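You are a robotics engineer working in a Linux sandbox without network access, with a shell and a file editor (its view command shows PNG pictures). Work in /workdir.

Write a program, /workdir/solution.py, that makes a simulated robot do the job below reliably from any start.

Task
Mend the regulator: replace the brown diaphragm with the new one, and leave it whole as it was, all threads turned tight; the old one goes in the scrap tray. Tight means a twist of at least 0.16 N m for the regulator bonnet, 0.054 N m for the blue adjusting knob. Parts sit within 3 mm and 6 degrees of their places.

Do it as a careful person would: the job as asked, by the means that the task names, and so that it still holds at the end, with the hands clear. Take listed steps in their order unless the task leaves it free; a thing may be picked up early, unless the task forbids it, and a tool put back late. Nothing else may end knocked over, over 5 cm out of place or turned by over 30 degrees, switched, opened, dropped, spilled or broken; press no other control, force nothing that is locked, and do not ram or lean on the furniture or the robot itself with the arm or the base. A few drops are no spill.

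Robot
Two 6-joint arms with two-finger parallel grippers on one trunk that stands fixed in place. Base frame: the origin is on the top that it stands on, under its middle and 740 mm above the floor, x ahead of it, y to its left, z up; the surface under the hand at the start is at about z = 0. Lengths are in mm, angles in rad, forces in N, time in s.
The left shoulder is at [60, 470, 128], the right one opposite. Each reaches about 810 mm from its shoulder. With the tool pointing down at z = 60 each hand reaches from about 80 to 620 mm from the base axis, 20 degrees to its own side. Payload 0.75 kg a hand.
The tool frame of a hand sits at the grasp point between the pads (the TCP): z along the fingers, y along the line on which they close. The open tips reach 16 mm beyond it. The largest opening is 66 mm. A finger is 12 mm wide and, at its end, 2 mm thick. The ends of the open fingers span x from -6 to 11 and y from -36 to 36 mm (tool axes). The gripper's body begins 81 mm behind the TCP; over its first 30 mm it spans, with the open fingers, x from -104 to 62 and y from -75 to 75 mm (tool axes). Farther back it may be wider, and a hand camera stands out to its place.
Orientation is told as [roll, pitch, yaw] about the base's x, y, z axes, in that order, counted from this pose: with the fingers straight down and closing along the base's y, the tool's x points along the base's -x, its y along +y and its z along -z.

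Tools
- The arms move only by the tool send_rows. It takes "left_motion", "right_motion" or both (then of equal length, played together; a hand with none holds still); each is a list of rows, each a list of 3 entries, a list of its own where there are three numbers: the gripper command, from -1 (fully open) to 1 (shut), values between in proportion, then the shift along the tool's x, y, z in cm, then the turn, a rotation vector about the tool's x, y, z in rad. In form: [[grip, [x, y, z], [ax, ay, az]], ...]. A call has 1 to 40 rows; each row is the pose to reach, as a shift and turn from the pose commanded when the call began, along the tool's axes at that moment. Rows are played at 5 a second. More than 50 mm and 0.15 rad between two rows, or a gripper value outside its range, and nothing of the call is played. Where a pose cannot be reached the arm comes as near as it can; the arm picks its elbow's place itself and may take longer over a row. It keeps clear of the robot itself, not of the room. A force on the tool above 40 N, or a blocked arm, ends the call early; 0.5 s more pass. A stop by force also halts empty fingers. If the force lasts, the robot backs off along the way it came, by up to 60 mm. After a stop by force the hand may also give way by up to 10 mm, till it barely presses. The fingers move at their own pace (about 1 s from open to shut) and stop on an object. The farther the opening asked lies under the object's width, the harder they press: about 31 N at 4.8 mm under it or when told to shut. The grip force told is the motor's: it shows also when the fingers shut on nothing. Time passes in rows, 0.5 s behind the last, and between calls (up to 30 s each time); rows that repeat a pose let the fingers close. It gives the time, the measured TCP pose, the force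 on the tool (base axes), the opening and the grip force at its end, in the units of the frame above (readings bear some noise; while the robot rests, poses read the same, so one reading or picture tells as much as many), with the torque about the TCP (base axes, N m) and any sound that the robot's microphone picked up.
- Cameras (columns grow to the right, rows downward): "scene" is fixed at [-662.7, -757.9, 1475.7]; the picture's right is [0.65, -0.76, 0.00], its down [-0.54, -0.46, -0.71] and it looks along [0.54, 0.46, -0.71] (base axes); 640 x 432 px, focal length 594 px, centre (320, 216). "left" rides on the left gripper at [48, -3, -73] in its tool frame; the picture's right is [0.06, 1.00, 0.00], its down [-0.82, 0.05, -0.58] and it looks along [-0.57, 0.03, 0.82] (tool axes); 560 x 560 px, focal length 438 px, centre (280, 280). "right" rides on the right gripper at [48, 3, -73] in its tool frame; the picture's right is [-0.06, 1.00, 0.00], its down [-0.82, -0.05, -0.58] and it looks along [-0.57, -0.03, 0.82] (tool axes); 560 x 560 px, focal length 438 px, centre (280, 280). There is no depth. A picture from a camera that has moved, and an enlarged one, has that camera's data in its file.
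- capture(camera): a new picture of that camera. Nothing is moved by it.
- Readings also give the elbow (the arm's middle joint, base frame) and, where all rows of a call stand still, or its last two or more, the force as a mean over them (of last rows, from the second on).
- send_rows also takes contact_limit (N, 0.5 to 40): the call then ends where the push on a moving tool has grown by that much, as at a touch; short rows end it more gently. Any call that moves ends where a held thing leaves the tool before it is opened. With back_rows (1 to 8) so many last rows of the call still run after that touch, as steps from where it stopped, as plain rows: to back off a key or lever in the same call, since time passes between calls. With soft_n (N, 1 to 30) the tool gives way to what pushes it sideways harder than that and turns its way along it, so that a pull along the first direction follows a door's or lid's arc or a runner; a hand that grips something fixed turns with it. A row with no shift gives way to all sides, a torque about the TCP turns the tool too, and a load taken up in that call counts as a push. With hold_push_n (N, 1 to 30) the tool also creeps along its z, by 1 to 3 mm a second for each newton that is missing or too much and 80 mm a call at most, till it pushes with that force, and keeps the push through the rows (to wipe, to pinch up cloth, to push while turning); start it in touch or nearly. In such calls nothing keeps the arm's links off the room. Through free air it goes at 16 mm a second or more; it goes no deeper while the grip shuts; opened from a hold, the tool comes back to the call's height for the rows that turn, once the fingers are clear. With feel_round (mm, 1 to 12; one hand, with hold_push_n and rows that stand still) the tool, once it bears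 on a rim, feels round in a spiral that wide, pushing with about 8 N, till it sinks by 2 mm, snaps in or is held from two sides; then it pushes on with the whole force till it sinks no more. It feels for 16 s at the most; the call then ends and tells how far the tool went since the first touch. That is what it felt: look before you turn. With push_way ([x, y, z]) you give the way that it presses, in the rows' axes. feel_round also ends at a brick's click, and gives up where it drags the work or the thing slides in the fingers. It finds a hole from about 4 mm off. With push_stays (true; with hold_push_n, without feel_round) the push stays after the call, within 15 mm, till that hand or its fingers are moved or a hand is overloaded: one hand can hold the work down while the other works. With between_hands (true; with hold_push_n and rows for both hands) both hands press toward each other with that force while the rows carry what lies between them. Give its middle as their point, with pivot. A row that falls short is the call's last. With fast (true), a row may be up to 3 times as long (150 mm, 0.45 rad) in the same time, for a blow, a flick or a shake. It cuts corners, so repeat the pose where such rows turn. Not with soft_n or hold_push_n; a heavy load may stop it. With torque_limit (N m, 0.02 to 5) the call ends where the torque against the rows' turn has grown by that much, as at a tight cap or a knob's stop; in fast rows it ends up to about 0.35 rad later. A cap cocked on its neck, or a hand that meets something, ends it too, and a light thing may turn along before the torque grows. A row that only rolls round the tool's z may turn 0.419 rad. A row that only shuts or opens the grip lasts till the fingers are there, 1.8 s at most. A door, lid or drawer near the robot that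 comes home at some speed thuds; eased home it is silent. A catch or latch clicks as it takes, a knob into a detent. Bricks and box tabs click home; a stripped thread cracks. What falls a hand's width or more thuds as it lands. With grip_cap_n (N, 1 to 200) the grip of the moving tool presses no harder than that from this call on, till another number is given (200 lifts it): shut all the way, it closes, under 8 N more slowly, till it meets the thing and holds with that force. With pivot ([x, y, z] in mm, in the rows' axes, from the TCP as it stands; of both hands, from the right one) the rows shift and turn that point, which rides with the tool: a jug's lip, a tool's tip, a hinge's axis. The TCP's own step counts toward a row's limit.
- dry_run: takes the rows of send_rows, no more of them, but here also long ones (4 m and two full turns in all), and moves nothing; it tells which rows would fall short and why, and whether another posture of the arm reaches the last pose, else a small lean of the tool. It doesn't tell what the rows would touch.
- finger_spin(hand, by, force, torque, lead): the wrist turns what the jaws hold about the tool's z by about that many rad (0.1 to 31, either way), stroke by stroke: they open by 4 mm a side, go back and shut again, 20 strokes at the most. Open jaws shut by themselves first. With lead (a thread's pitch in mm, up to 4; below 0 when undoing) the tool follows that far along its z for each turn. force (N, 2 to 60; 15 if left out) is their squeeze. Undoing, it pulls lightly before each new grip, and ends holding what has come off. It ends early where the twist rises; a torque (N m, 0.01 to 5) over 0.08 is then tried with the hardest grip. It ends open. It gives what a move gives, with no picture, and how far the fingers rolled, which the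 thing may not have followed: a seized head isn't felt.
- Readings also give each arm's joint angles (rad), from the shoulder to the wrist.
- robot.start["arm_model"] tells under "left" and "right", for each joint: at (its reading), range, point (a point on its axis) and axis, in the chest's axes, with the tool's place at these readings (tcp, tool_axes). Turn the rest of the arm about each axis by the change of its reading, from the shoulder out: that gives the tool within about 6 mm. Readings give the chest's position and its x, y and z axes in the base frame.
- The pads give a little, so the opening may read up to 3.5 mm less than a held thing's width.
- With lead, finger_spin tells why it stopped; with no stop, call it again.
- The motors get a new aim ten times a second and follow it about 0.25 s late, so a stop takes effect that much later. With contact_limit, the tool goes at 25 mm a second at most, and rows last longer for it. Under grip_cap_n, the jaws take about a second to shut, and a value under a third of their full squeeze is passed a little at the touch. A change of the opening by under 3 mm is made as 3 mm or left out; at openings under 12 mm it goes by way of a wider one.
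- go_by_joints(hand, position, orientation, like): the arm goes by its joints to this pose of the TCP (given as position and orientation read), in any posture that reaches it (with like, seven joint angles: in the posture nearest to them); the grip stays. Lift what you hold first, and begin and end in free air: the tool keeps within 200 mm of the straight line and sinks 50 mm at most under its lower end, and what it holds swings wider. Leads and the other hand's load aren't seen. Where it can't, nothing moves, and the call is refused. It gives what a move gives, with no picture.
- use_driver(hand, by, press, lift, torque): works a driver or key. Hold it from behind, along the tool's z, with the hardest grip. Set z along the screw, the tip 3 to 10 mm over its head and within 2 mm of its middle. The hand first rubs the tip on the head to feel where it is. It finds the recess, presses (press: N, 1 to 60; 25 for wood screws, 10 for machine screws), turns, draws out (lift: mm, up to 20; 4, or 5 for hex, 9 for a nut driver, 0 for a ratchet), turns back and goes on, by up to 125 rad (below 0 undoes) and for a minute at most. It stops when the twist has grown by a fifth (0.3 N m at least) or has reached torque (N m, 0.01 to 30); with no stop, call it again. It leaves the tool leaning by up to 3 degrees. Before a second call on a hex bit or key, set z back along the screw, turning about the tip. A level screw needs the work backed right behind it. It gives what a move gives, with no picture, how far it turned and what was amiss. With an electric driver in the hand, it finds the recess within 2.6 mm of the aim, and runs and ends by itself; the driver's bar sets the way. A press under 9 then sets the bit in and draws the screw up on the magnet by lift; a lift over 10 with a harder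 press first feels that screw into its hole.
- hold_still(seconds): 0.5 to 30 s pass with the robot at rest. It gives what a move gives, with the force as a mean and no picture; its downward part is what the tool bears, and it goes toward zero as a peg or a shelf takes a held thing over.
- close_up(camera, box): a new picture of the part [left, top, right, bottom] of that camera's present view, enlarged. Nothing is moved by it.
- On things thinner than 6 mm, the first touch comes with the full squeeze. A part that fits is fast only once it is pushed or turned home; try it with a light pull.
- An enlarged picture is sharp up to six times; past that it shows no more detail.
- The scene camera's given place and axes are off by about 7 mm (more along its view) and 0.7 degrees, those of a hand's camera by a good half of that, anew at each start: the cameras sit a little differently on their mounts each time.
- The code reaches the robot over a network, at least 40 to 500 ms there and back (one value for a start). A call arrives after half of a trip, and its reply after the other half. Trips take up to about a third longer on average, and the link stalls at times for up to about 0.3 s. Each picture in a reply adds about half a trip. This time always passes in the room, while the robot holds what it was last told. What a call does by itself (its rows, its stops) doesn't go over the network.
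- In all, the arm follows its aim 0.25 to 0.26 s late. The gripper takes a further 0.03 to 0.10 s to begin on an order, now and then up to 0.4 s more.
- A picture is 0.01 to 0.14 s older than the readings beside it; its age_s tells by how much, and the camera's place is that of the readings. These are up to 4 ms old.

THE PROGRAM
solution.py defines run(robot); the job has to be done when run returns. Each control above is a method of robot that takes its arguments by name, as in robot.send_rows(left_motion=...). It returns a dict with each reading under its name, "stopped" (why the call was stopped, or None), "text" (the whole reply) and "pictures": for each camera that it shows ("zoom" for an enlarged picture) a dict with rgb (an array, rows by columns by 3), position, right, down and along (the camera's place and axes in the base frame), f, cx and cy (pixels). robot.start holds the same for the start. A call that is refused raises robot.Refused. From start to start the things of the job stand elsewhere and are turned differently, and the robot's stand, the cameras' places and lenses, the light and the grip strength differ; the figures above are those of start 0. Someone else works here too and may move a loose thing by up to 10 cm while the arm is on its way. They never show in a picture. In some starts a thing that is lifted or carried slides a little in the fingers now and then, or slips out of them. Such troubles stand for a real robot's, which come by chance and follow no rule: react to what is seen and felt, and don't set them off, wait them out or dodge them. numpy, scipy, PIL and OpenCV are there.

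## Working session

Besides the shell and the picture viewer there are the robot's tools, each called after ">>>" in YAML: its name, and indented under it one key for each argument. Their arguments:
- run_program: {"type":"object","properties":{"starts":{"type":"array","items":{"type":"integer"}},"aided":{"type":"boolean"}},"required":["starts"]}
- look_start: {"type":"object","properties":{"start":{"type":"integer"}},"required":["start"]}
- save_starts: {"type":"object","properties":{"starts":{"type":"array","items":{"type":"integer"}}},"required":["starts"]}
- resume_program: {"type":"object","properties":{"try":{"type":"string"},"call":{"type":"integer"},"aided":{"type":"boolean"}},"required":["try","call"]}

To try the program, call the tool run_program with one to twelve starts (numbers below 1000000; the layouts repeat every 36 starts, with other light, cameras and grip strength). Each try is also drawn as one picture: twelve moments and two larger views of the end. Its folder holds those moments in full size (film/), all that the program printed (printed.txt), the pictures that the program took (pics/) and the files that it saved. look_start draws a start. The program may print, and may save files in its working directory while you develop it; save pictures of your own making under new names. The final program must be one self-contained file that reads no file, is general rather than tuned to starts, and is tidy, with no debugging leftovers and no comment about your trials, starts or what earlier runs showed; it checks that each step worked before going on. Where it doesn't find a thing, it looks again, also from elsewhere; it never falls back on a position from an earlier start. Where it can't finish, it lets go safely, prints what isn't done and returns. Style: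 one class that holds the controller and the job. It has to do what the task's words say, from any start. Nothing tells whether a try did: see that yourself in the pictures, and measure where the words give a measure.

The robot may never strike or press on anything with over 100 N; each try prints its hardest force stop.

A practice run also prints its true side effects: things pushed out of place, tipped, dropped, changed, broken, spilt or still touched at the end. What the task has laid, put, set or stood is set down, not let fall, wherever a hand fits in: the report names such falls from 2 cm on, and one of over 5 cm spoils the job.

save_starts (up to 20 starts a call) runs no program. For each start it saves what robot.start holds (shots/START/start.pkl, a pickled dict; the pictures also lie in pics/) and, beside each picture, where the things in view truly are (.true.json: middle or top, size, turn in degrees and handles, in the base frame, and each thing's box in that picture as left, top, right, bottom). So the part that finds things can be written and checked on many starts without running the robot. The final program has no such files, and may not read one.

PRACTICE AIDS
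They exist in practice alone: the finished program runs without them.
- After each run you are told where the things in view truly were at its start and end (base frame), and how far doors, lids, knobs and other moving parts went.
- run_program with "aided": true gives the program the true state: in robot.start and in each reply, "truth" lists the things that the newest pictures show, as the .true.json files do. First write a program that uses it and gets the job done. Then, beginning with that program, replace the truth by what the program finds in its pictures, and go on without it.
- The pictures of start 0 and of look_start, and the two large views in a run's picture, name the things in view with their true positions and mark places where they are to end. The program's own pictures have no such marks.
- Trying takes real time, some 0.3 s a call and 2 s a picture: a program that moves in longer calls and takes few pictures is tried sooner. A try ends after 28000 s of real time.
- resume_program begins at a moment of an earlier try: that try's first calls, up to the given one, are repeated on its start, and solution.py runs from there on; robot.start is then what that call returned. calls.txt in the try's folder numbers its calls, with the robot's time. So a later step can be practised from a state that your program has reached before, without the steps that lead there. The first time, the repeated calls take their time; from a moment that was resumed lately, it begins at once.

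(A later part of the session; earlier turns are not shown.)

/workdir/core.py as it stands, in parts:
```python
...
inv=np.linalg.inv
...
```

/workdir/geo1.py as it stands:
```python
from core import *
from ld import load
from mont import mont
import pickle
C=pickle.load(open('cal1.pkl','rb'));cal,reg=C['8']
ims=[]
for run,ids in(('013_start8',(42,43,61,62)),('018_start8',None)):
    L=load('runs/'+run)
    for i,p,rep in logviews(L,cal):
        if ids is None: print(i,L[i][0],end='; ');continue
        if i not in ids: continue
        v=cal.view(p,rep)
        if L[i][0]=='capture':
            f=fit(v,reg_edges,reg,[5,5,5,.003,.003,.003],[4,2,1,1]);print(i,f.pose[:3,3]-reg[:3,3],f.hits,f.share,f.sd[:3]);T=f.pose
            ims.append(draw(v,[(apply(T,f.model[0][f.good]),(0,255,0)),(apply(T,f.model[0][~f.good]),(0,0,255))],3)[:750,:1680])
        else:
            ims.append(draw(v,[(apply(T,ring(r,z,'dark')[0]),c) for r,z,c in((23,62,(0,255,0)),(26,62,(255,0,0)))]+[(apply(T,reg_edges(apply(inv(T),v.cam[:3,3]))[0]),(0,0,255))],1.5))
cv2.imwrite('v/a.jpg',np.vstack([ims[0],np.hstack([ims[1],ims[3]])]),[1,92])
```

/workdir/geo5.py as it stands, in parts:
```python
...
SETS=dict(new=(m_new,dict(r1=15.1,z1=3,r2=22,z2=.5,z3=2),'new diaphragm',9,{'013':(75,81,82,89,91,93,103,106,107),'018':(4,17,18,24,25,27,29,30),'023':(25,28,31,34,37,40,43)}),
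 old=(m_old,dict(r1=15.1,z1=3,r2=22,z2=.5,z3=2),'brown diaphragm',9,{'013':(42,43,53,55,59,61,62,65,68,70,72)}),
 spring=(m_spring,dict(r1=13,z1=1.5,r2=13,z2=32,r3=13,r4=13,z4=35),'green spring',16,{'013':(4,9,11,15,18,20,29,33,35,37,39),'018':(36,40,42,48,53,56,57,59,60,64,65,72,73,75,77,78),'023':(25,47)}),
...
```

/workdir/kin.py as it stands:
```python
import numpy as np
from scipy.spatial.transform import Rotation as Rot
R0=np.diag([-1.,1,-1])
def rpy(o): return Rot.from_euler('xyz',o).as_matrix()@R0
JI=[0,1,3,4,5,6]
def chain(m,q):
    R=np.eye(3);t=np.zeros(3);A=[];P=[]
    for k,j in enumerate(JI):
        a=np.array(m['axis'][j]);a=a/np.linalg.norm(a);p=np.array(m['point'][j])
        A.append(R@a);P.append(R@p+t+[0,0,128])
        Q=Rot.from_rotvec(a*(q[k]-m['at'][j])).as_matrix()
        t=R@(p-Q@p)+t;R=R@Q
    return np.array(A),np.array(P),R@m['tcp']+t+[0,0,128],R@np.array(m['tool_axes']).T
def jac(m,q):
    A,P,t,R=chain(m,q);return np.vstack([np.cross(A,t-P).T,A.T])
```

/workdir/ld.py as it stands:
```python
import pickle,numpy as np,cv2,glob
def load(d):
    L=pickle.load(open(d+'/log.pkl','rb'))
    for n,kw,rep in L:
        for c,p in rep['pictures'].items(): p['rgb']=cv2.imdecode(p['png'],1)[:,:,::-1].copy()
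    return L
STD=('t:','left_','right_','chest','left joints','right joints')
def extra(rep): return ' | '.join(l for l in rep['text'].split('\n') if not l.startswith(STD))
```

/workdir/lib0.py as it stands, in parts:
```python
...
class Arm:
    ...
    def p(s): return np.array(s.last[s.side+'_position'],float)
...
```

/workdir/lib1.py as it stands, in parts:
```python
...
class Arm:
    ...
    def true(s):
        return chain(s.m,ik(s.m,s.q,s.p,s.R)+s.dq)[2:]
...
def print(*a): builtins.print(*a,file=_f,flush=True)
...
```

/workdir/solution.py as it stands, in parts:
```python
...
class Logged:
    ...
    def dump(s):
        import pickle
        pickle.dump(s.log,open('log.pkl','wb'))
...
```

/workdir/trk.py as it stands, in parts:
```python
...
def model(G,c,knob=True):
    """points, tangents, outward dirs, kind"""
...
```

View /workdir/v/a.jpg

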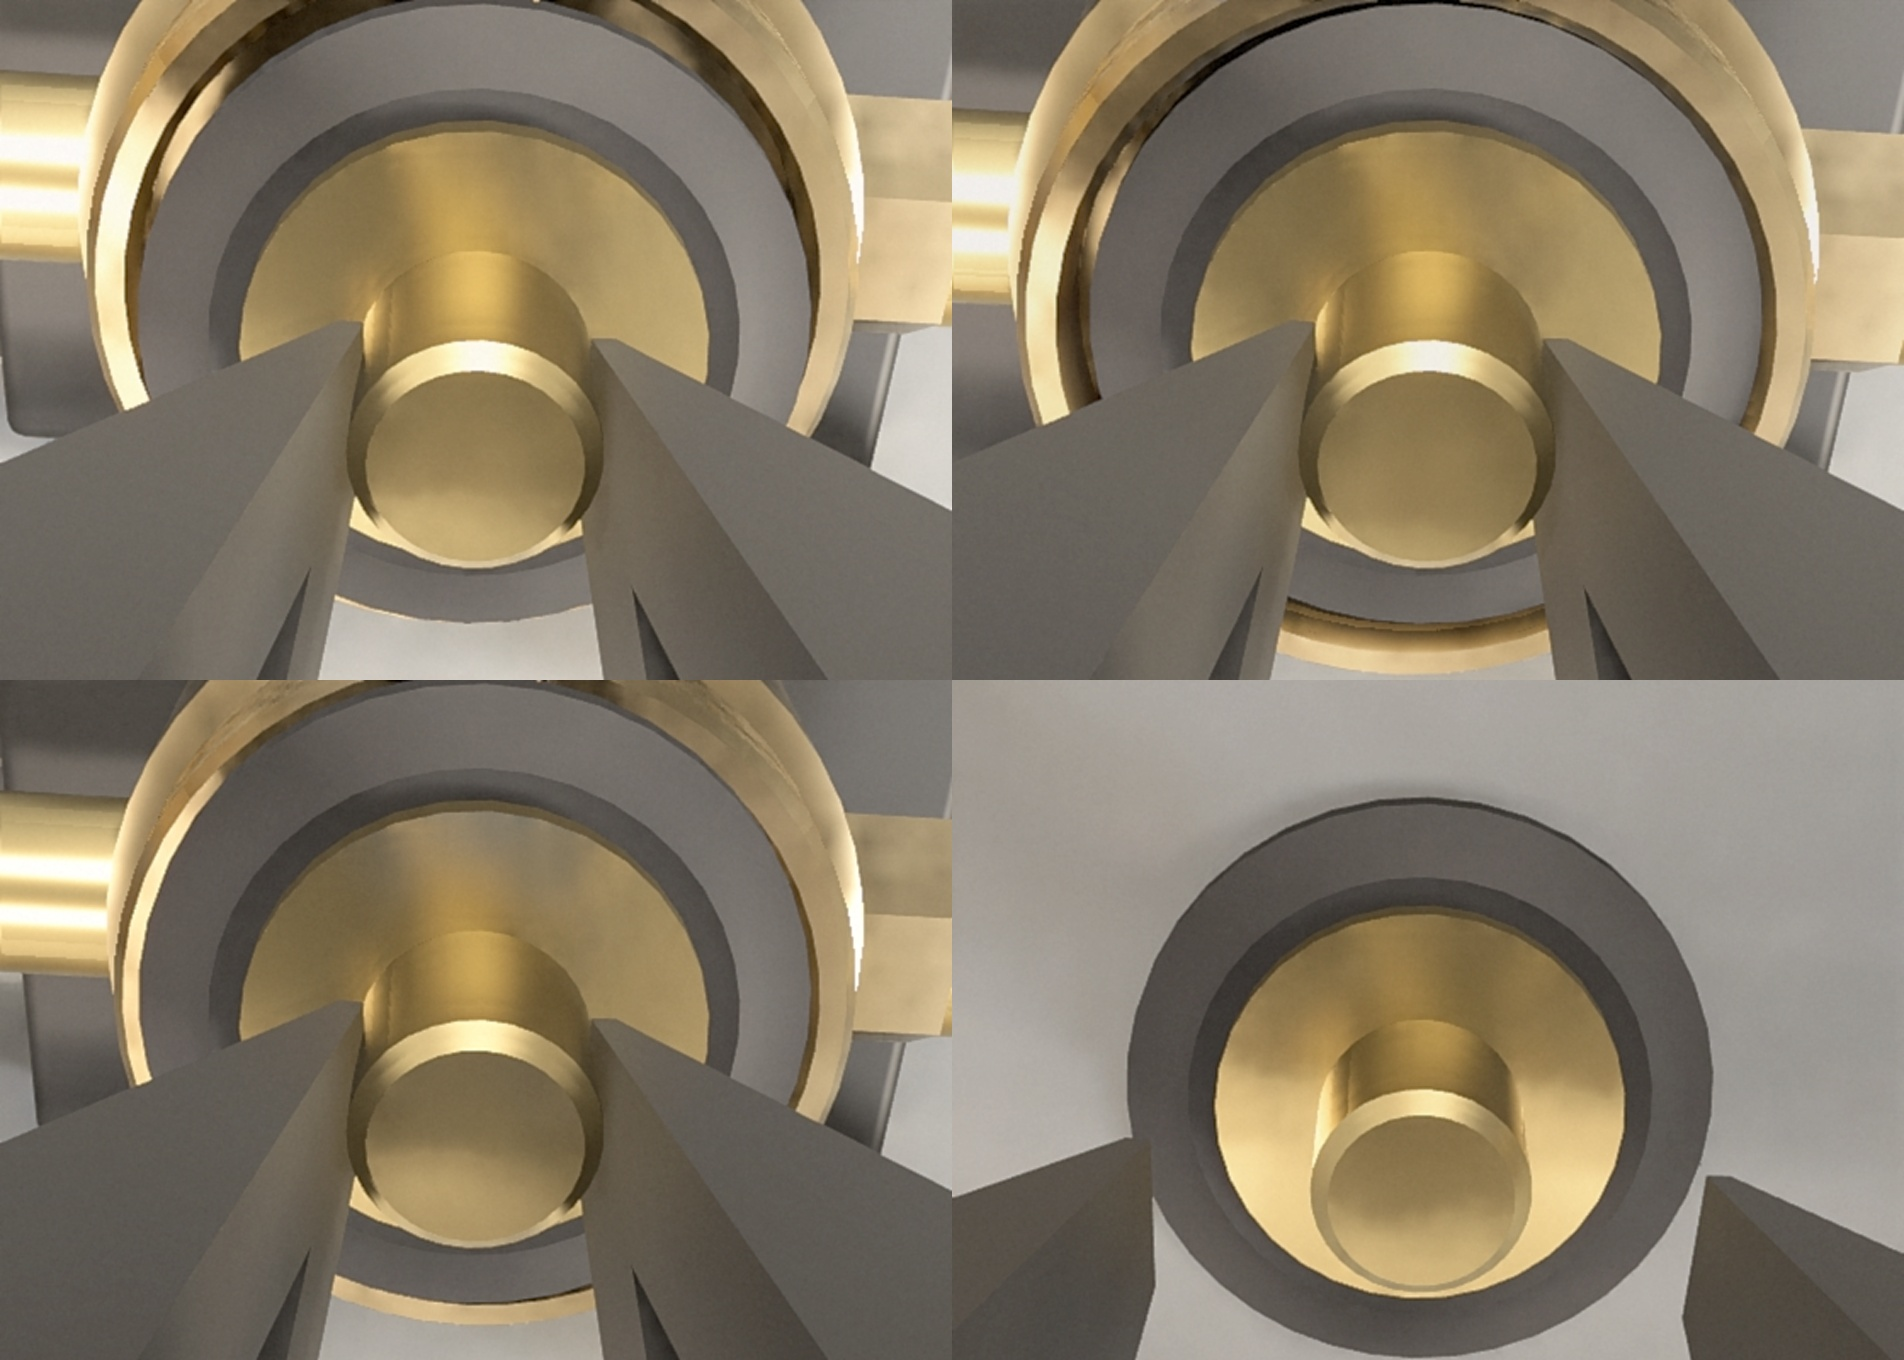

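```bash
cd /workdir && python3 - <<'E'
import json,pickle,numpy as np
for s in range(36):
    T={}
    for c in ['scene','left','right']:
        for t in json.load(open(f'shots/{s}/pics/000_{c}.true.json'))['things']:
            if 'centre' in t: T.setdefault(t['name'],t)
    g=lambda n:np.array(T[n]['centre'][:2]) if n in T else np.array([np.nan]*2)
    r,n,t,l=g('regulator bonnet'),g('new diaphragm'),g('scrap tray'),g('leaflet')
    ly=T.get('leaflet',{}).get('yaw',np.nan);u=np.array([np.cos(np.radians(ly+90)),np.sin(np.radians(ly+90))]);w=np.array([-u[1],u[0]])
    d=lambda p:'%4.0f/%4.0f'%(abs((l-p)@u)-96,abs((p-l)@w)-210)
    print(s,r,n,t,l,ly,'| reg',d(r),'new',d(n),'tray',d(t),'| mast %.0f %.0f %.0f'%tuple(np.linalg.norm(x) for x in(r,n,t)),'reach %.0f %.0f'%tuple(np.linalg.norm(x-[60,470]) for x in(n,t)))
print(list(T))
E
cat runs/005_start8/calls.txt | head -12; python3 - <<'E'
import sys;sys.path.insert(0,'/workdir')
from ld import *
L=load('/workdir/runs/005_start8');print(L[0][2]['text'][:1500]);print(L[0][2].keys())
E
```

```text
0 [200. 320.] [216. 168.] [nan nan] [476. 249.] -101.0 | reg  188/-193 new  144/ -81 tray  nan/ nan | mast 377 274 nan reach 340 nan
1 [250.  70.] [147.  52.] [314. -83.] [513. 117.] -95.0 | reg  162/-140 new  263/-113 tray   85/   7 | mast 260 156 325 reach 427 609
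2 [150. 320.] [ 36. 145.] [272.  44.] [384. 376.] -77.0 | reg  145/-208 new  295/ -63 tray   88/  88 | mast 353 149 276 reach 326 476
3 [250. 270.] [278. 164.] [nan nan] [491. 175.] -74.0 | reg  109/ -52 new  112/-162 tray  nan/ nan | mast 368 323 nan reach 376 nan
4 [300. 120.] [342. -29.] [218. -81.] [629. 160.] -90.0 | reg  233/-170 new  191/ -21 tray  315/  31 | mast 323 343 233 reach 573 573
5 [250. 270.] [134. 163.] [264.  97.] [530. 190.] -81.0 | reg  168/ -87 new  299/-175 tray  181/-160 | mast 368 211 281 reach 316 425
6 [250. 270.] [266.  45.] [nan nan] [462. 173.] -86.0 | reg  109/ -98 new  108/ -96 tray  nan/ nan | mast 368 270 nan reach 472 nan
7 [250. 220.] [183. 131.] [nan nan] [454. 286.] -87.0 | reg  111/-155 new  183/ -69 tray  nan/ nan | mast 333 225 nan reach 361 nan
8 [300. 270.] [332.  93.] [214.  51.] [545. 211.] -101.0 | reg  156/-199 new   91/ -54 tray  198/  10 | mast 404 345 220 reach 465 446
9 [200. 120.] [152. -41.] [ 141. -166.] [413. 178.] -86.0 | reg  121/-167 new  180/ -10 tray  199/ 114 | mast 233 157 218 reach 519 641
10 [250. 170.] [148. 179.] [nan nan] [439. 195.] -99.0 | reg   87/-156 new  189/-149 tray  nan/ nan | mast 302 232 nan reach 304 nan
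11 [200. 320.] [ 83. 223.] [208. 124.] [439. 266.] -84.0 | reg  136/-131 new  263/-204 tray  149/ -93 | mast 377 238 242 reach 248 376
12 [200. 320.] [273. 139.] [ 89. 130.] [506. 381.] -97.0 | reg  200/-112 new  106/  59 tray  287/  90 | mast 377 306 158 reach 394 341
13 [300. 120.] [195.  81.] [ 222. -150.] [574.  34.] -100.0 | reg  189/-173 new  285/-190 tray  219/  32 | mast 323 211 268 reach 412 641
14 [200. 120.] [300. 148.] [nan nan] [460.  62.] -93.0 | reg  167/-166 new   68/-132 tray  nan/ nan | mast 233 335 nan reach 402 nan
15 [250.  70.] [167.  30.] [ 187. -104.] [497.  76.] -105.0 | reg  141/-140 new  211/ -80 tray  157/  44 | mast 260 170 214 reach 453 588
16 [300. 120.] [117.  -2.] [363. -61.] [611. 139.] -86.0 | reg  216/-207 new  407/-104 tray  165/ -28 | mast 323 117 368 reach 475 611
17 [150. 320.] [ 15. 186.] [nan nan] [354. 363.] -88.0 | reg  109/-174 new  249/ -45 tray  nan/ nan | mast 353 187 nan reach 288 nan
18 [150. 320.] [108.  51.] [ 26. 231.] [419. 334.] -89.0 | reg  173/-201 new  220/  68 tray  299/-114 | mast 353 119 232 reach 422 241
19 [300. 270.] [298. 100.] [nan nan] [556. 197.] -109.0 | reg  170/-196 new  116/ -34 tray  nan/ nan | mast 404 314 nan reach 440 nan
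20 [300. 120.] [155. -24.] [272. -88.] [574.  19.] -93.0 | reg  183/-123 new  320/-145 tray  200/ -87 | mast 323 157 286 reach 503 597
21 [300. 220.] [278.  22.] [nan nan] [nan nan] nan | reg  nan/ nan new  nan/ nan tray  nan/ nan | mast 372 279 nan reach 498 nan
22 [250. 170.] [284.  -6.] [nan nan] [570. 202.] -93.0 | reg  222/-161 new  179/  13 tray  nan/ nan | mast 302 284 nan reach 526 nan
23 [250. 220.] [280. -84.] [306.  62.] [567. 263.] -93.0 | reg  218/-150 new  172/ 152 tray  154/   4 | mast 333 292 312 reach 596 476
24 [250. 220.] [183.  98.] [310.  70.] [513. 150.] -91.0 | reg  168/-145 new  233/-152 tray  106/-126 | mast 333 208 318 reach 392 472
25 [250. 320.] [274. 179.] [nan nan] [539. 296.] -84.0 | reg  189/-156 new  180/-121 tray  nan/ nan | mast 406 327 nan reach 361 nan
26 [300. 120.] [174.  83.] [216. -50.] [574. 159.] -83.0 | reg  181/-205 new  310/-183 tray  285/ -46 | mast 323 193 222 reach 403 543
27 [250.  70.] [ 302. -123.] [131.  87.] [558.  45.] -84.0 | reg  208/-153 new  176/ -70 tray  324/-124 | mast 260 326 157 reach 640 390
28 [250.  70.] [210. -66.] [ 347. -117.] [556.  61.] -91.0 | reg  210/-206 new  248/ -77 tray  110/ -28 | mast 260 220 366 reach 557 653
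29 [300. 320.] [378. 172.] [nan nan] [603. 281.] -97.0 | reg  209/-208 new  114/ -74 tray  nan/ nan | mast 439 415 nan reach 436 nan
30 [200. 120.] [140.  35.] [nan nan] [512.  71.] -91.0 | reg  217/-166 new  275/-168 tray  nan/ nan | mast 233 144 nan reach 442 nan
31 [300. 270.] [246. 133.] [nan nan] [603. 307.] -82.0 | reg  209/-204 new  282/ -87 tray  nan/ nan | mast 404 280 nan reach 385 nan
32 [200. 320.] [118.  80.] [267.  80.] [491. 256.] -101.0 | reg  202/-203 new  237/  34 tray   90/   6 | mast 377 143 279 reach 394 442
33 [250. 320.] [212. 225.] [196.  94.] [465. 360.] -73.0 | reg  121/-185 new  185/-155 tray  239/ -34 | mast 406 309 217 reach 288 400
34 [250. 270.] [113.  33.] [263. 122.] [477. 192.] -92.0 | reg  134/-140 new  262/ -38 tray  115/-133 | mast 368 118 290 reach 440 403
35 [200. 220.] [163.  91.] [nan nan] [442. 168.] -94.0 | reg  149/-175 new  177/-114 tray  nan/ nan | mast 297 187 nan reach 393 nan
['new diaphragm', 'regulator bonnet', 'blue adjusting knob', 'red hose plug', 'work gloves', 'red hose', 'hose chart', 'blue hose plug', 'leaflet']
1 1.7 s send_rows
2 2.0 s capture
3 3.5 s send_rows
4 3.9 s capture
5 5.4 s send_rows
6 5.6 s capture
7 7.1 s send_rows
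8 7.4 s capture
9 8.7 s send_rows
10 9.0 s capture
11 10.5 s send_rows
12 10.7 s capture
t: 0.0
left_position: [315.8, 339.0, 302.0]
left_orientation: [0.007, 0.012, 0.0]
left_wrist_force: [0.1, 0.7, 0.4]
left_ft_torque: [-0.01, -0.03, 0.01]
left_finger_gap: 65.9
left_gripper_force: 0.1
left_joint angles: [0.475, -0.202, 0.0, 1.545, 0.0, 1.813, 0.473]
left_elbow: [58.1, 471.1, 434.0]
right_position: [300.5, -470.0, 325.2]
right_orientation: [0.0, 0.01, 0.004]
right_wrist_force: [0.9, 0.7, -0.4]
right_ft_torque: [0.0, -0.05, -0.01]
right_finger_gap: 65.9
right_gripper_force: 0.1
right_joint angles: [0.0, -0.333, 0.0, 1.587, 0.0, 1.901, -0.003]
right_elbow: [18.0, -470.1, 431.0]
chest position: [-0.1, 0.1, 128.0]
chest axes: [[1.0, 0.0, 0.0], [0.0, 1.0, 0.0], [0.0, 0.0, 1.0]]
dict_keys(['stopped', 'text', 't', 'left_position', 'left_orientation', 'left_wrist_force', 'left_ft_torque', 'left_finger_gap', 'left_gripper_force', 'left_joint angles', 'left_elbow', 'right_position', 'right_orientation', 'right_wrist_force', 'right_ft_torque', 'right_finger_gap', 'right_gripper_force', 'right_joint angles', 'right_elbow', 'chest position', 'chest axes', 'truth', 'pictures', 'arm_model'])
```

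View /workdir/start0/pics/000_scene.png

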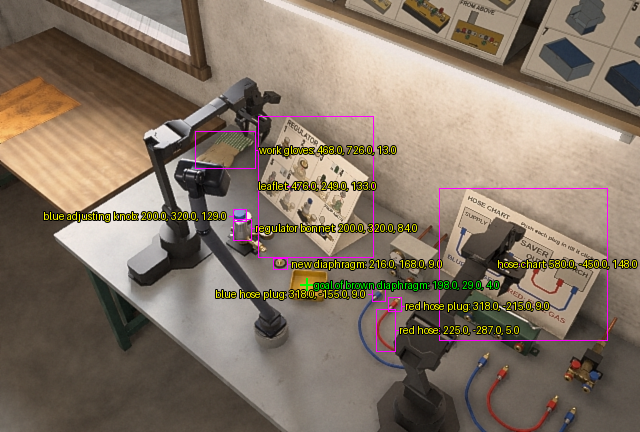

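```bash
mkdir -p /workdir/old && cd /workdir && mv ba*.py ba*.pkl trk.py kin.py lib0.py fing.py geo1.py old/ && cat > main.py <<'E'
"""Replace the diaphragm of a pressure regulator, working with the left hand.

Lengths are in mm and angles in rad. Poses are 4 x 4 matrices in the base frame; a part's
own frame has its origin in the middle of its foot and z along its axis.
"""
import itertools
from functools import partial
from types import SimpleNamespace as Record

import cv2
import numpy as np
from numpy.linalg import inv, norm
from scipy.ndimage import distance_transform_edt, map_coordinates, maximum_filter
from scipy.optimize import least_squares
from scipy.spatial.transform import Rotation

UP = np.array([0.0, 0.0, 1.0])
DOWN = np.diag([-1.0, 1.0, -1.0])


# ---------------------------------------------------------------- geometry

def unit(vectors):
    return vectors / norm(vectors, axis=-1, keepdims=True)


def turn(vector):
    return cv2.Rodrigues(np.array(vector, float))[0]


def pose(position=(0, 0, 0), rotation=np.eye(3)):
    frame = np.eye(4)
    frame[:3, :3], frame[:3, 3] = rotation, position
    return frame


def upright(position, yaw=0.0):
    return pose(position, turn(yaw * UP))


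def raised(frame, height):
    return pose(height * UP) @ frame


def apply(frame, points):
    return np.asarray(points, float) @ frame[:3, :3].T + frame[:3, 3]


def difference(goal, frame):
    """Shift and rotation vector that lead from a frame to a goal."""
    rotation = Rotation.from_matrix(goal[:3, :3] @ frame[:3, :3].T)
    return np.r_[goal[:3, 3] - frame[:3, 3], rotation.as_rotvec()]


def bearing(vector):
    return np.arctan2(vector[1], vector[0])


def tilt(frame):
    return np.arccos(min(1.0, abs(frame[2, 2])))


def apart(first, second):
    """Level distance between two poses."""
    return norm(first[:2, 3] - second[:2, 3])


def read_pose(reply, side='left'):
    rotation = Rotation.from_euler('xyz', reply[side + '_orientation']).as_matrix()
    return pose(reply[side + '_position'], rotation @ DOWN)


def camera_pose(picture):
    axes = np.c_[picture['right'], picture['down'], picture['along']]
    return pose(picture['position'], Rotation.from_matrix(axes).as_matrix())


# ---------------------------------------------------------------- what things look like
# An outline lists points on a thing's edges as seen from an eye: each with its tangent,
# the colour plane that is high on its left, and by how much the real edge may stray.

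def segment(start, end, count, plane, slack=0.0):
    points = np.linspace(start, end, count)
    tangents = np.tile(unit(points[-1] - points[0]), (count, 1))
    return points, tangents, [plane] * count, [slack] * count


def arc(radius, centre, middle, span, count, plane, sense=1, slack=0.0):
    angles = middle + span * (np.arange(count) * 2 + 1 - count) / count
    spokes = np.c_[np.cos(angles), np.sin(angles), np.zeros(count)]
    return centre + radius * spokes, sense * np.cross(UP, spokes), [plane] * count, [slack] * count


def flanks(eye, radius, low, high, count, plane, slack=0.0):
    half = np.arccos(radius / max(radius, norm(eye[:2])))
    lines = []
    for side in (-1, 1):
        foot = turn((bearing(eye) + side * half) * UP) @ [radius, 0, 0]
        lines.append(segment(*(foot + low * UP, foot + high * UP)[::side], count, plane, slack))
    return lines


def join(edges):
    return [np.concatenate(column) for column in zip(*edges)]


def diaphragm_outline(eye, rubber, sense):
    near, far = bearing(eye), bearing(-eye)
    return join([arc(15.15, 3.0 * UP, near, 2.3, 40, *sense),
                 arc(21.9, -0.2 * UP, near, 1.55, 30, rubber),
                 arc(21.9, 1.2 * UP, far, 1.55, 30, rubber)])


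def spring_outline(eye):
    near = bearing(eye)
    return join([arc(12.75, 1.3 * UP, near, 1.3, 30, 'green'),
                 arc(13.2, 31.6 * UP, near, 1.2, 26, 'green', -1),
                 *flanks(eye, 12.85, 5, 28, 10, 'green', 0.2)])


def bonnet_outline(eye):
    near, far = bearing(eye), bearing(-eye)
    return join([arc(17.95, 100.1 * UP, far, 1.3, 40, 'blue'),
                 arc(19.6, 82 * UP, near, 1.1, 16, 'blue', slack=1.2),
                 *flanks(eye, 20.3, 84, 95, 5, 'blue', 0.8),
                 arc(29.6, 1.2 * UP, near, 1.1, 22, 'dark', -1)])


def gauge_outline(eye, centre=np.zeros(3)):
    return join([arc(22.1, centre, 0, np.pi, 36, 'white')])


def regulator_outline(eye):
    """The gauges' faces, the base plate and its lugs, less what the body hides."""
    edges = [gauge_outline(eye, centre) for centre in GAUGES]
    for side, (start, end, count, top, bevel) in itertools.product((-1, 1), PLATE):
        start, end = side * np.array([[*start, 0.0], [*end, 0.0]])
        out = np.cross(unit(end - start), UP)
        beyond = (eye - start) @ out
        wall = np.interp(beyond / eye[2], [0.1, 0.2], [0.4 * top, 0.7])
        shift = bevel * (unit(out * eye[2] - beyond * UP) - out)
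        shift += UP * (wall + bevel if beyond > 0 else top - bevel)
        edges.append(segment(start + shift, end + shift, count, 'dark'))
    outline = join(edges)
    rays = outline[0] - eye
    along = (BODY[:, 2] - eye[2]) / rays[:, 2:]
    miss = norm(eye[:2] + rays[:, None, :2] * along[..., None] - BODY[:, :2], axis=2)
    hidden = ((along > 0) & (along < 1) & (miss < BODY[:, 3])).any(1)
    return [column[~hidden] for column in outline]


def finger_corners(gap, side):
    return FINGER * [1, side, 1] + [0, side * gap / 2, 0]


def finger_outline(eye, gap):
    edges = []
    for side, (first, count) in itertools.product((-1, 1), ((0, 20), (2, 10), (3, 24))):
        start, end = finger_corners(gap, side)[first:first + 2] - TIPS
        ends = (0.9 * start + 0.1 * end, 0.1 * start + 0.9 * end)
        edges.append(segment(*ends[::side], count, 'dark'))
    return join(edges)


# The regulator: gauge faces, plate edges (from, to, points, height, bevel), and its bulk as
# level discs (x, y, z, radius).
GAUGES = np.array([[62.07, -52.05, 51.5], [62.07, 52.05, 51.5]])
PLATE = [((40, -41), (40, 41), 24, 11.7, 1.5), ((36, 45), (16, 45), 8, 11.7, 1.5),
         ((-16, 45), (-36, 45), 8, 11.7, 1.5), ((12, 50), (12, 64), 6, 3.2, 0),
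         ((-12, 64), (-12, 50), 6, 3.2, 0), ((9, 66.9), (-9, 66.9), 7, 3.2, 0)]
BODY = np.array(
    [(0, 0, z, 31 if z < 80 else 22.5) for z in range(15, 153, 8)]
    + [(0, y, z, 15 if y < -60 else 9) for y in range(-106, 52, 7) for z in (33, 40, 47)]
    + [(*gauge[:2] * share, 40, 7) for gauge in GAUGES for share in np.arange(0.35, 0.75, 0.06)]
    + [(*gauge[:2], z, 26) for gauge in GAUGES for z in (32, 40, 48)], float)

# The loose parts. pinch: where the pads take hold; width: the jaws' gap there; seat: height of
# the foot in the regulator; entry: where it first has to fit; play: how well; drop: where it
# is let go.
NEW = Record(name='new diaphragm', radius=22, height=18, pinch=12.5, width=14, opening=34,
             squeeze=15, seat=57, entry=62, play=0.35, drop=59.5,
             outline=partial(diaphragm_outline, rubber='black', sense=('brass', 1)))
OLD = Record(**{**vars(NEW), 'name': 'brown diaphragm',
                'outline': partial(diaphragm_outline, rubber='brown', sense=('brown', -1))})
SPRING = Record(name='spring', radius=13, height=46, pinch=14, width=26, opening=46,
                squeeze=12, seat=61, entry=62, play=0.5, drop=61, outline=spring_outline)
BONNET = Record(name='bonnet', radius=30, height=100, pinch=43, width=39, opening=60,
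                squeeze=200, seat=56, entry=62, play=0.5, drop=56, outline=bonnet_outline)
TRAY = Record(name='scrap tray', radius=70, height=30, floor=4)

# The threads. pinch and top are heights over the table with the regulator closed; twist is the
# torque reading to turn up to, and least the reading that still proves the thread tight.
PITCH = 1.5
KNOB_THREAD = Record(name='knob', pinch=137, turns=2, brake=0.06, twist=0.2, least=0.14)
BONNET_THREAD = Record(name='bonnet', pinch=97, turns=3.4, brake=0.12, twist=0.28, least=0.23)

# The hand, in the tool frame: a finger's corners, the tips, the middle of the pads, and points
# on the hull of fingers, camera and body.
FINGER = np.array([[13.5, 11.4, -10], [8.4, -0.4, 16], [6, 0, 16], [-2.1, -0.1, 16],
                   [-22.4, 5.6, -40]])
TIPS = np.array([0.0, 0.0, 16.0])
PADS = np.array([0.0, 0.0, 10.0])
HULL = np.array([(0, y, 16) for y in (-30, 0, 30)]
                + [(x, y, -35) for x in (-20, 20) for y in (-55, 0, 55)]
                + [(x, y, -55) for x in (45, 75) for y in (-25, 25)]
                + [(x, y, -81) for x in (-104, -60, -20, 20, 62) for y in (-75, -35, 0, 35, 75)])
GAZE = unit(np.array([-0.37, 0.0, 0.93]))

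# The arm: its moving joints, and half the lag of each behind its command, which friction causes.
JOINTS = [0, 1, 3, 4, 5, 6]
FRICTION = np.array([2, 10, 10, 4.5, 5.5, 2.5]) / 1000

# Survey stations (x, y, yaw) that between them show all the table the left hand can reach.
SAFE_HEIGHT = 300
STATIONS = [(190, 270, 0), (190, 60, 0), (160, 280, -np.pi / 2), (200, 90, -np.pi / 2),
            (280, 0, -np.pi / 2), (300, 170, 0), (190, 330, np.pi / 2)]
MAP_CORNER, MAP_CELL, MAP_SIZE = np.array([-150.0, -350.0, 0.0]), 2.0, (400, 450)


class RegulatorRepair:
    """Drives the left arm by sight and carries out the repair."""

    def __init__(self, robot):
        start = robot.start
        self.robot = robot
        self.model = start['arm_model']['left']
        self.chest = pose(start['chest position'], np.transpose(start['chest axes']))
        self.shoulder = apply(self.chest, self.model['point'][1])
        self.offsets = np.zeros(6)
        self.lag = np.outer([-1, 1], FRICTION) + [0, -0.005, 0, 0, 0, 0]
        self.aim = read_pose(start)
        self.grip = -1.0
        self.mount = self.read_mount = inv(self.aim) @ camera_pose(start['pictures']['left'])
        self.gain = np.ones(3, np.float32)
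        self.table = np.zeros(MAP_SIZE[::-1])
        self.regulator = None
        self.places = {}
        self.held = self.in_hand = None
        self.note(start)

    # ------------------------------------------------------------ kinematics

    def chain(self, joints):
        """The tool's pose at these joint angles, and its Jacobian."""
        frame, axes, points = self.chest, [], []
        for angle, index in zip(joints, JOINTS):
            axis, point = unit(np.array(self.model['axis'][index])), self.model['point'][index]
            axes.append(frame[:3, :3] @ axis)
            points.append(apply(frame, point))
            rotation = turn(axis * (angle - self.model['at'][index]))
            frame = frame @ pose(point - rotation @ point, rotation)
        u, _, v = np.linalg.svd(np.transpose(self.model['tool_axes']))
        tool = frame @ pose(self.model['tcp'], u @ v)
        return tool, np.c_[np.cross(axes, tool[:3, 3] - points), axes].T

    def solve(self, goal, joints):
        """The joint angles, near these, that put the tool at the goal."""
        for _ in range(40):
            tool, jacobian = self.chain(joints)
            step = np.linalg.lstsq(jacobian, difference(goal, tool), rcond=None)[0]
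            joints = joints + step / max(1.0, abs(step).max() / 0.3)
            if abs(step).max() < 1e-5:
                break
        return joints

    def posture(self, goal):
        """True joint angles for a goal, or None where it is not comfortably in reach."""
        waist = -bearing(goal[:3, 3] - self.shoulder)
        roll = (waist + bearing(-goal[:3, 0]) + np.pi) % (2 * np.pi) - np.pi
        joints = self.solve(goal, np.array([waist, 0.0, 1.5, 0.0, 1.5, roll]))
        low, high = np.array(self.model['range'])[JOINTS].T
        margin = np.array([0.1, 0.1, 0.3, 0.1, 0.06, 0.1])
        inside = (joints > low + margin).all() and (joints < high - margin).all()
        return joints if inside and norm(difference(goal, self.chain(joints)[0])) < 0.1 else None

    @property
    def tool(self):
        return self.chain(self.joints + self.offsets)[0]

    def leaning(self, point, yaw, lean):
        """The tool at a point, its fingers leaning from straight down away from the shoulder."""
        outward = unit((point - self.shoulder) * [1, 1, 0])
        return pose(point, turn(lean * np.cross(outward, UP)) @ turn(yaw * UP) @ DOWN)

    def stance(self, point, yaw):
        """The most upright pose in which the tool reaches a point, or None."""
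        poses = (self.leaning(np.array(point, float), yaw, lean) for lean in np.arange(0, 0.8, 0.07))
        return next((frame for frame in poses if self.posture(frame) is not None), None)

    # ------------------------------------------------------------ motion

    def note(self, reply):
        self.reply = reply
        self.joints = self.solve(read_pose(reply), np.take(reply['left_joint angles'], JOINTS))

    def play(self, steps, **options):
        """Send rows (shift and turn from the commanded pose); True if all were played."""
        rows = [[self.grip, (step[:3] / 10).tolist(), step[3:].tolist()] for step in steps]
        self.note(self.robot.send_rows(left_motion=rows, **options))
        self.aim = self.aim @ pose(steps[-1][:3], turn(steps[-1][3:]))
        if self.reply['stopped'] or 'as far as' in self.reply['text']:
            self.aim = read_pose(self.reply)
            return False
        return True

    def follow(self, path, moving, learn=True):
        """Lead the joints along a path, each command ahead by the lag that its joint will have."""
        resting = np.clip(self.solve(self.aim, self.joints) - self.joints, *self.lag)
        resting = 0.7 * resting + 0.3 * self.lag.mean(0)
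        path = np.where(moving, path, self.joints)
        way = np.sign(np.diff(path, axis=0, prepend=[self.joints]))
        commands = path + np.select([way > 0, way < 0], self.lag[::-1], resting)
        for first in range(0, len(commands), 24):
            steps = [difference(inv(self.aim) @ self.chain(command)[0], np.eye(4))
                     for command in commands[first:first + 24]]
            if not self.play(steps):
                return False
        if learn:
            rising, falling = way[-1] > 0, way[-1] < 0
            surprise = commands[-1] - self.joints - np.where(rising, *self.lag[::-1])
            self.lag += 0.7 * surprise * (np.array([falling, rising]) * 0.6 + 0.4) * abs(way[-1])
            half = np.clip(np.diff(self.lag, axis=0)[0] / 2, 0.4 * FRICTION, 1.8 * FRICTION)
            middle = np.where(rising, self.lag[1] - half, self.lag[0] + half)
            self.lag = middle + np.outer([-1, 1], half)
        return True

    def move(self, goal, pace=25.0):
        """Take the tool to a goal on a straight line, easing in and out."""
        start, here = self.joints + self.offsets, self.tool[:3, 3]
        end = None if goal is None else self.posture(goal)
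        if end is None:
            return False
        change = end - start
        swing = abs(change[[0, 3, 5]]).sum() + abs(change[1] + change[2] + change[4])
        count = int(1.6 * max(norm(goal[:3, 3] - here) / pace, swing / 0.1)) + 2
        path = []
        for share in (1 - np.cos(np.linspace(0, np.pi, count + 1)[1:])) / 2:
            joints = start + share * change
            waypoint = pose(here + share * (goal[:3, 3] - here), self.chain(joints)[0][:3, :3])
            path.append(self.solve(waypoint, joints) - self.offsets)
        return self.follow(np.array(path), abs(change) > 0.001)

    def nudge(self, change, learn=True, pace=0.012):
        count = int(abs(change).max() / pace) + 1
        path = self.joints + np.linspace(0, 1, count + 1)[1:, None] * change
        return self.follow(path, change != 0, learn)

    def settle(self, goal, across, along=1.0, point=PADS, tries=14):
        """Bring a point of the tool to where the goal has it, within these tolerances.

        Every joint that moves adds some scatter, so each step uses the most promising few.
        """
        weights = 1 / np.array([across, across, along, 0.02, 0.02, 0.06])
        for remaining in range(tries, -1, -1):
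            tool, jacobian = self.chain(self.joints + self.offsets)
            jacobian[:3] += np.cross(jacobian[3:].T, tool[:3, :3] @ point).T
            jacobian *= weights[:, None]
            error = difference(goal @ pose(point), tool @ pose(point)) * weights
            if max(norm(error[:2]), abs(error[2]), norm(error[3:5]), abs(error[5])) < 1:
                return True
            if not remaining or norm(error[:3] / weights[:3]) > 25:
                return False
            options = []
            for chosen in list(itertools.product((False, True), repeat=6))[1:]:
                chosen, change = np.array(chosen), np.zeros(6)
                change[chosen] = np.linalg.lstsq(jacobian[:, chosen], error, rcond=None)[0]
                scatter = (jacobian ** 2).sum(0) * (0.0013 ** 2 * chosen + (0.05 * change) ** 2)
                options.append((((jacobian @ change - error) ** 2).sum() + scatter.sum(), change))
            if not self.nudge(min(options, key=lambda option: option[0])[1]):
                return False

    def swing(self, rise, joints, point):
        """The turn of the shoulder alone that lifts a point of the tool by this much."""
        tool, jacobian = self.chain(joints)
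        lever = jacobian[:3, 1] + np.cross(jacobian[3:, 1], tool[:3, :3] @ point)
        return np.eye(6)[1] * rise / lever[2]

    def creep(self, height, point):
        """Lower a point of the tool by the shoulder alone; False if something bears it up."""
        stalls = 0
        for _ in range(10):
            before = apply(self.tool, point)[2]
            if before < height + 0.4:
                return True
            depth = min(2.5, before - height + 0.3)
            change = self.swing(-depth - 1.5 * stalls, self.joints + self.offsets, point)
            moved = self.nudge(change, learn=False, pace=0.005)
            stalls = stalls + 1 if before - apply(self.tool, point)[2] < 0.25 * depth else 0
            if not moved or stalls > 2:
                break
        return False

    def roll(self, angle, pace=0.4, advance=0.0, **options):
        """Roll the tool about its axis, clockwise from above, and advance along it."""
        shares = np.linspace(0, 1, int(np.ceil(abs(angle) / pace)) + 1)[1:]
        return self.play(np.outer(shares, [0, 0, advance, 0, 0, angle]), **options)

    def open(self, width):
        self.grip = max(-1.0, 1 - width / 33)
        self.held = self.in_hand = None
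        self.play(np.zeros((1, 6)))

    def shut(self, squeeze):
        self.grip = 1.0
        self.play(np.zeros((2, 6)), grip_cap_n=squeeze)

    def gripping(self, width):
        return abs(self.reply['left_finger_gap'] - width) < 4

    def clear_right_hand(self):
        """Send the right hand to its own side if it stands over the left hand's table."""
        tool = read_pose(self.robot.start, 'right')
        if tool[1, 3] > -350:
            above = np.array([*tool[:2, 3], max(tool[2, 3], SAFE_HEIGHT + 30)])
            aside = np.array([above[0], -self.shoulder[1], above[2]])
            path = np.r_[np.linspace(tool[:3, 3], above, 7)[1:], np.linspace(above, aside, 25)[1:]]
            rows = [[-1, (apply(inv(tool), point) / 10).tolist(), [0, 0, 0]] for point in path]
            self.note(self.robot.send_rows(right_motion=rows))

    # ------------------------------------------------------------ keeping clear

    def obstacles(self, ignore=None):
        """The known things on the table as upright cylinders (x, y, radius, top)."""
        bulk = [(0, 0, 32, 62), (0, -55, 20, 50), (0, -95, 20, 55), (0, 45, 15, 50),
                *((*gauge[:2], 26, 53) for gauge in GAUGES)]
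        found = [(*apply(self.regulator, [x, y, 0])[:2], *size) for x, y, *size in bulk]
        for part in (NEW, OLD, SPRING, BONNET, TRAY):
            if part.name in self.places and part is not ignore and part is not self.held:
                x, y, z = self.places[part.name][:3, 3]
                found.append((x, y, part.radius, z + part.height))
        return np.array(found)

    def hull(self):
        """Points on the hand and on the foot of what it holds, in the tool frame."""
        if not self.held:
            return HULL
        foot = arc(self.held.radius, np.zeros(3), 0, np.pi, 8, None)[0]
        return np.r_[HULL, apply(self.in_hand, foot)]

    def crowding(self, tool, ignore=None):
        """A cost for the hand standing here: near known things, the robot, or over clutter."""
        points = apply(tool, HULL)
        things = np.r_[self.obstacles(ignore), [(0, 0, 45, 900), (*self.shoulder[:2], 90, 400)]]
        beside = norm(points[:, None, :2] - things[:, :2], axis=2) - things[:, 2]
        room = np.maximum(beside, points[:, 2:] - things[:, 3]).min(0)
        cells = ((points[-25:, :2] - MAP_CORNER[:2]) / MAP_CELL).T[::-1]
        clutter = map_coordinates(maximum_filter(self.table < 0, 15), cells, order=0)
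        return (np.maximum(0, 25 - room) ** 2).sum() / 10 + clutter.sum()

    def travel(self, goal):
        """Go up, across and down to a goal, no higher than it takes to clear what is between."""
        if goal is None:
            return False
        here, hull = self.tool, self.hull()
        things = self.obstacles()
        height = 0.0
        for share, end in itertools.product(np.linspace(0, 1, 30), (here, goal)):
            position = (here[:3, 3] + share * (goal[:3, 3] - here[:3, 3])) * [1, 1, 0]
            points = apply(pose(position, end[:3, :3]), hull)
            beside = norm(points[:, None, :2] - things[:, :2], axis=2) - things[:, 2]
            floor = np.where(beside < 20, things[:, 3], 15).max(1)
            height = max(height, (floor + 10 - points[:, 2]).max())
        pace = 18.0 if self.held else 28.0
        for corner in (here, goal):
            if corner[2, 3] < height - 3:
                over = raised(corner, height - corner[2, 3])
                if self.posture(over) is None:
                    over = self.stance(over[:3, 3], bearing(-corner[:3, 0]))
                if not self.move(over, pace):
                    return False
        return self.move(goal, pace)

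    # ------------------------------------------------------------ pictures

    def look(self):
        picture = self.robot.capture(camera='left')['pictures']['left']
        joints = self.solve(camera_pose(picture) @ inv(self.read_mount), self.joints)
        view = Record(rgb=picture['rgb'], joints=joints, gap=self.reply['left_finger_gap'],
                      focal=picture['f'], centre=np.array([picture['cx'], picture['cy']]) - 0.5)
        return self.develop(view)

    def develop(self, view):
        """Give a view its camera pose and its colour planes, blank where the fingers are."""
        view.tool = self.chain(view.joints + self.offsets)[0]
        view.camera = view.tool @ self.mount
        image = view.rgb.astype(np.float32) / self.gain
        red, green, blue = np.moveaxis(image, 2, 0) / (cv2.blur(image.mean(2), (41, 41)) + 30)
        warmth = red - blue
        view.planes = dict(
            dark=-0.6 * (red + green), white=blue, blue=-warmth, green=2 * green - red - blue,
            black=-0.6 * (red + green) - 1.5 * warmth, brown=3 * red - 4.65 * green + 1.65 * blue,
            brass=2 * np.minimum(warmth, 0.3) + 0.3 * red,
            yellow=(green - blue) / (red + green + blue + 0.1))
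        fingers = np.zeros(red.shape, np.uint8)
        for side in (-1, 1):
            edge = self.project(view, apply(view.tool, finger_corners(view.gap, side)))
            edge[[0, 4]] = edge[[1, 3]] + 3000 * unit(edge[[0, 4]] - edge[[1, 3]])
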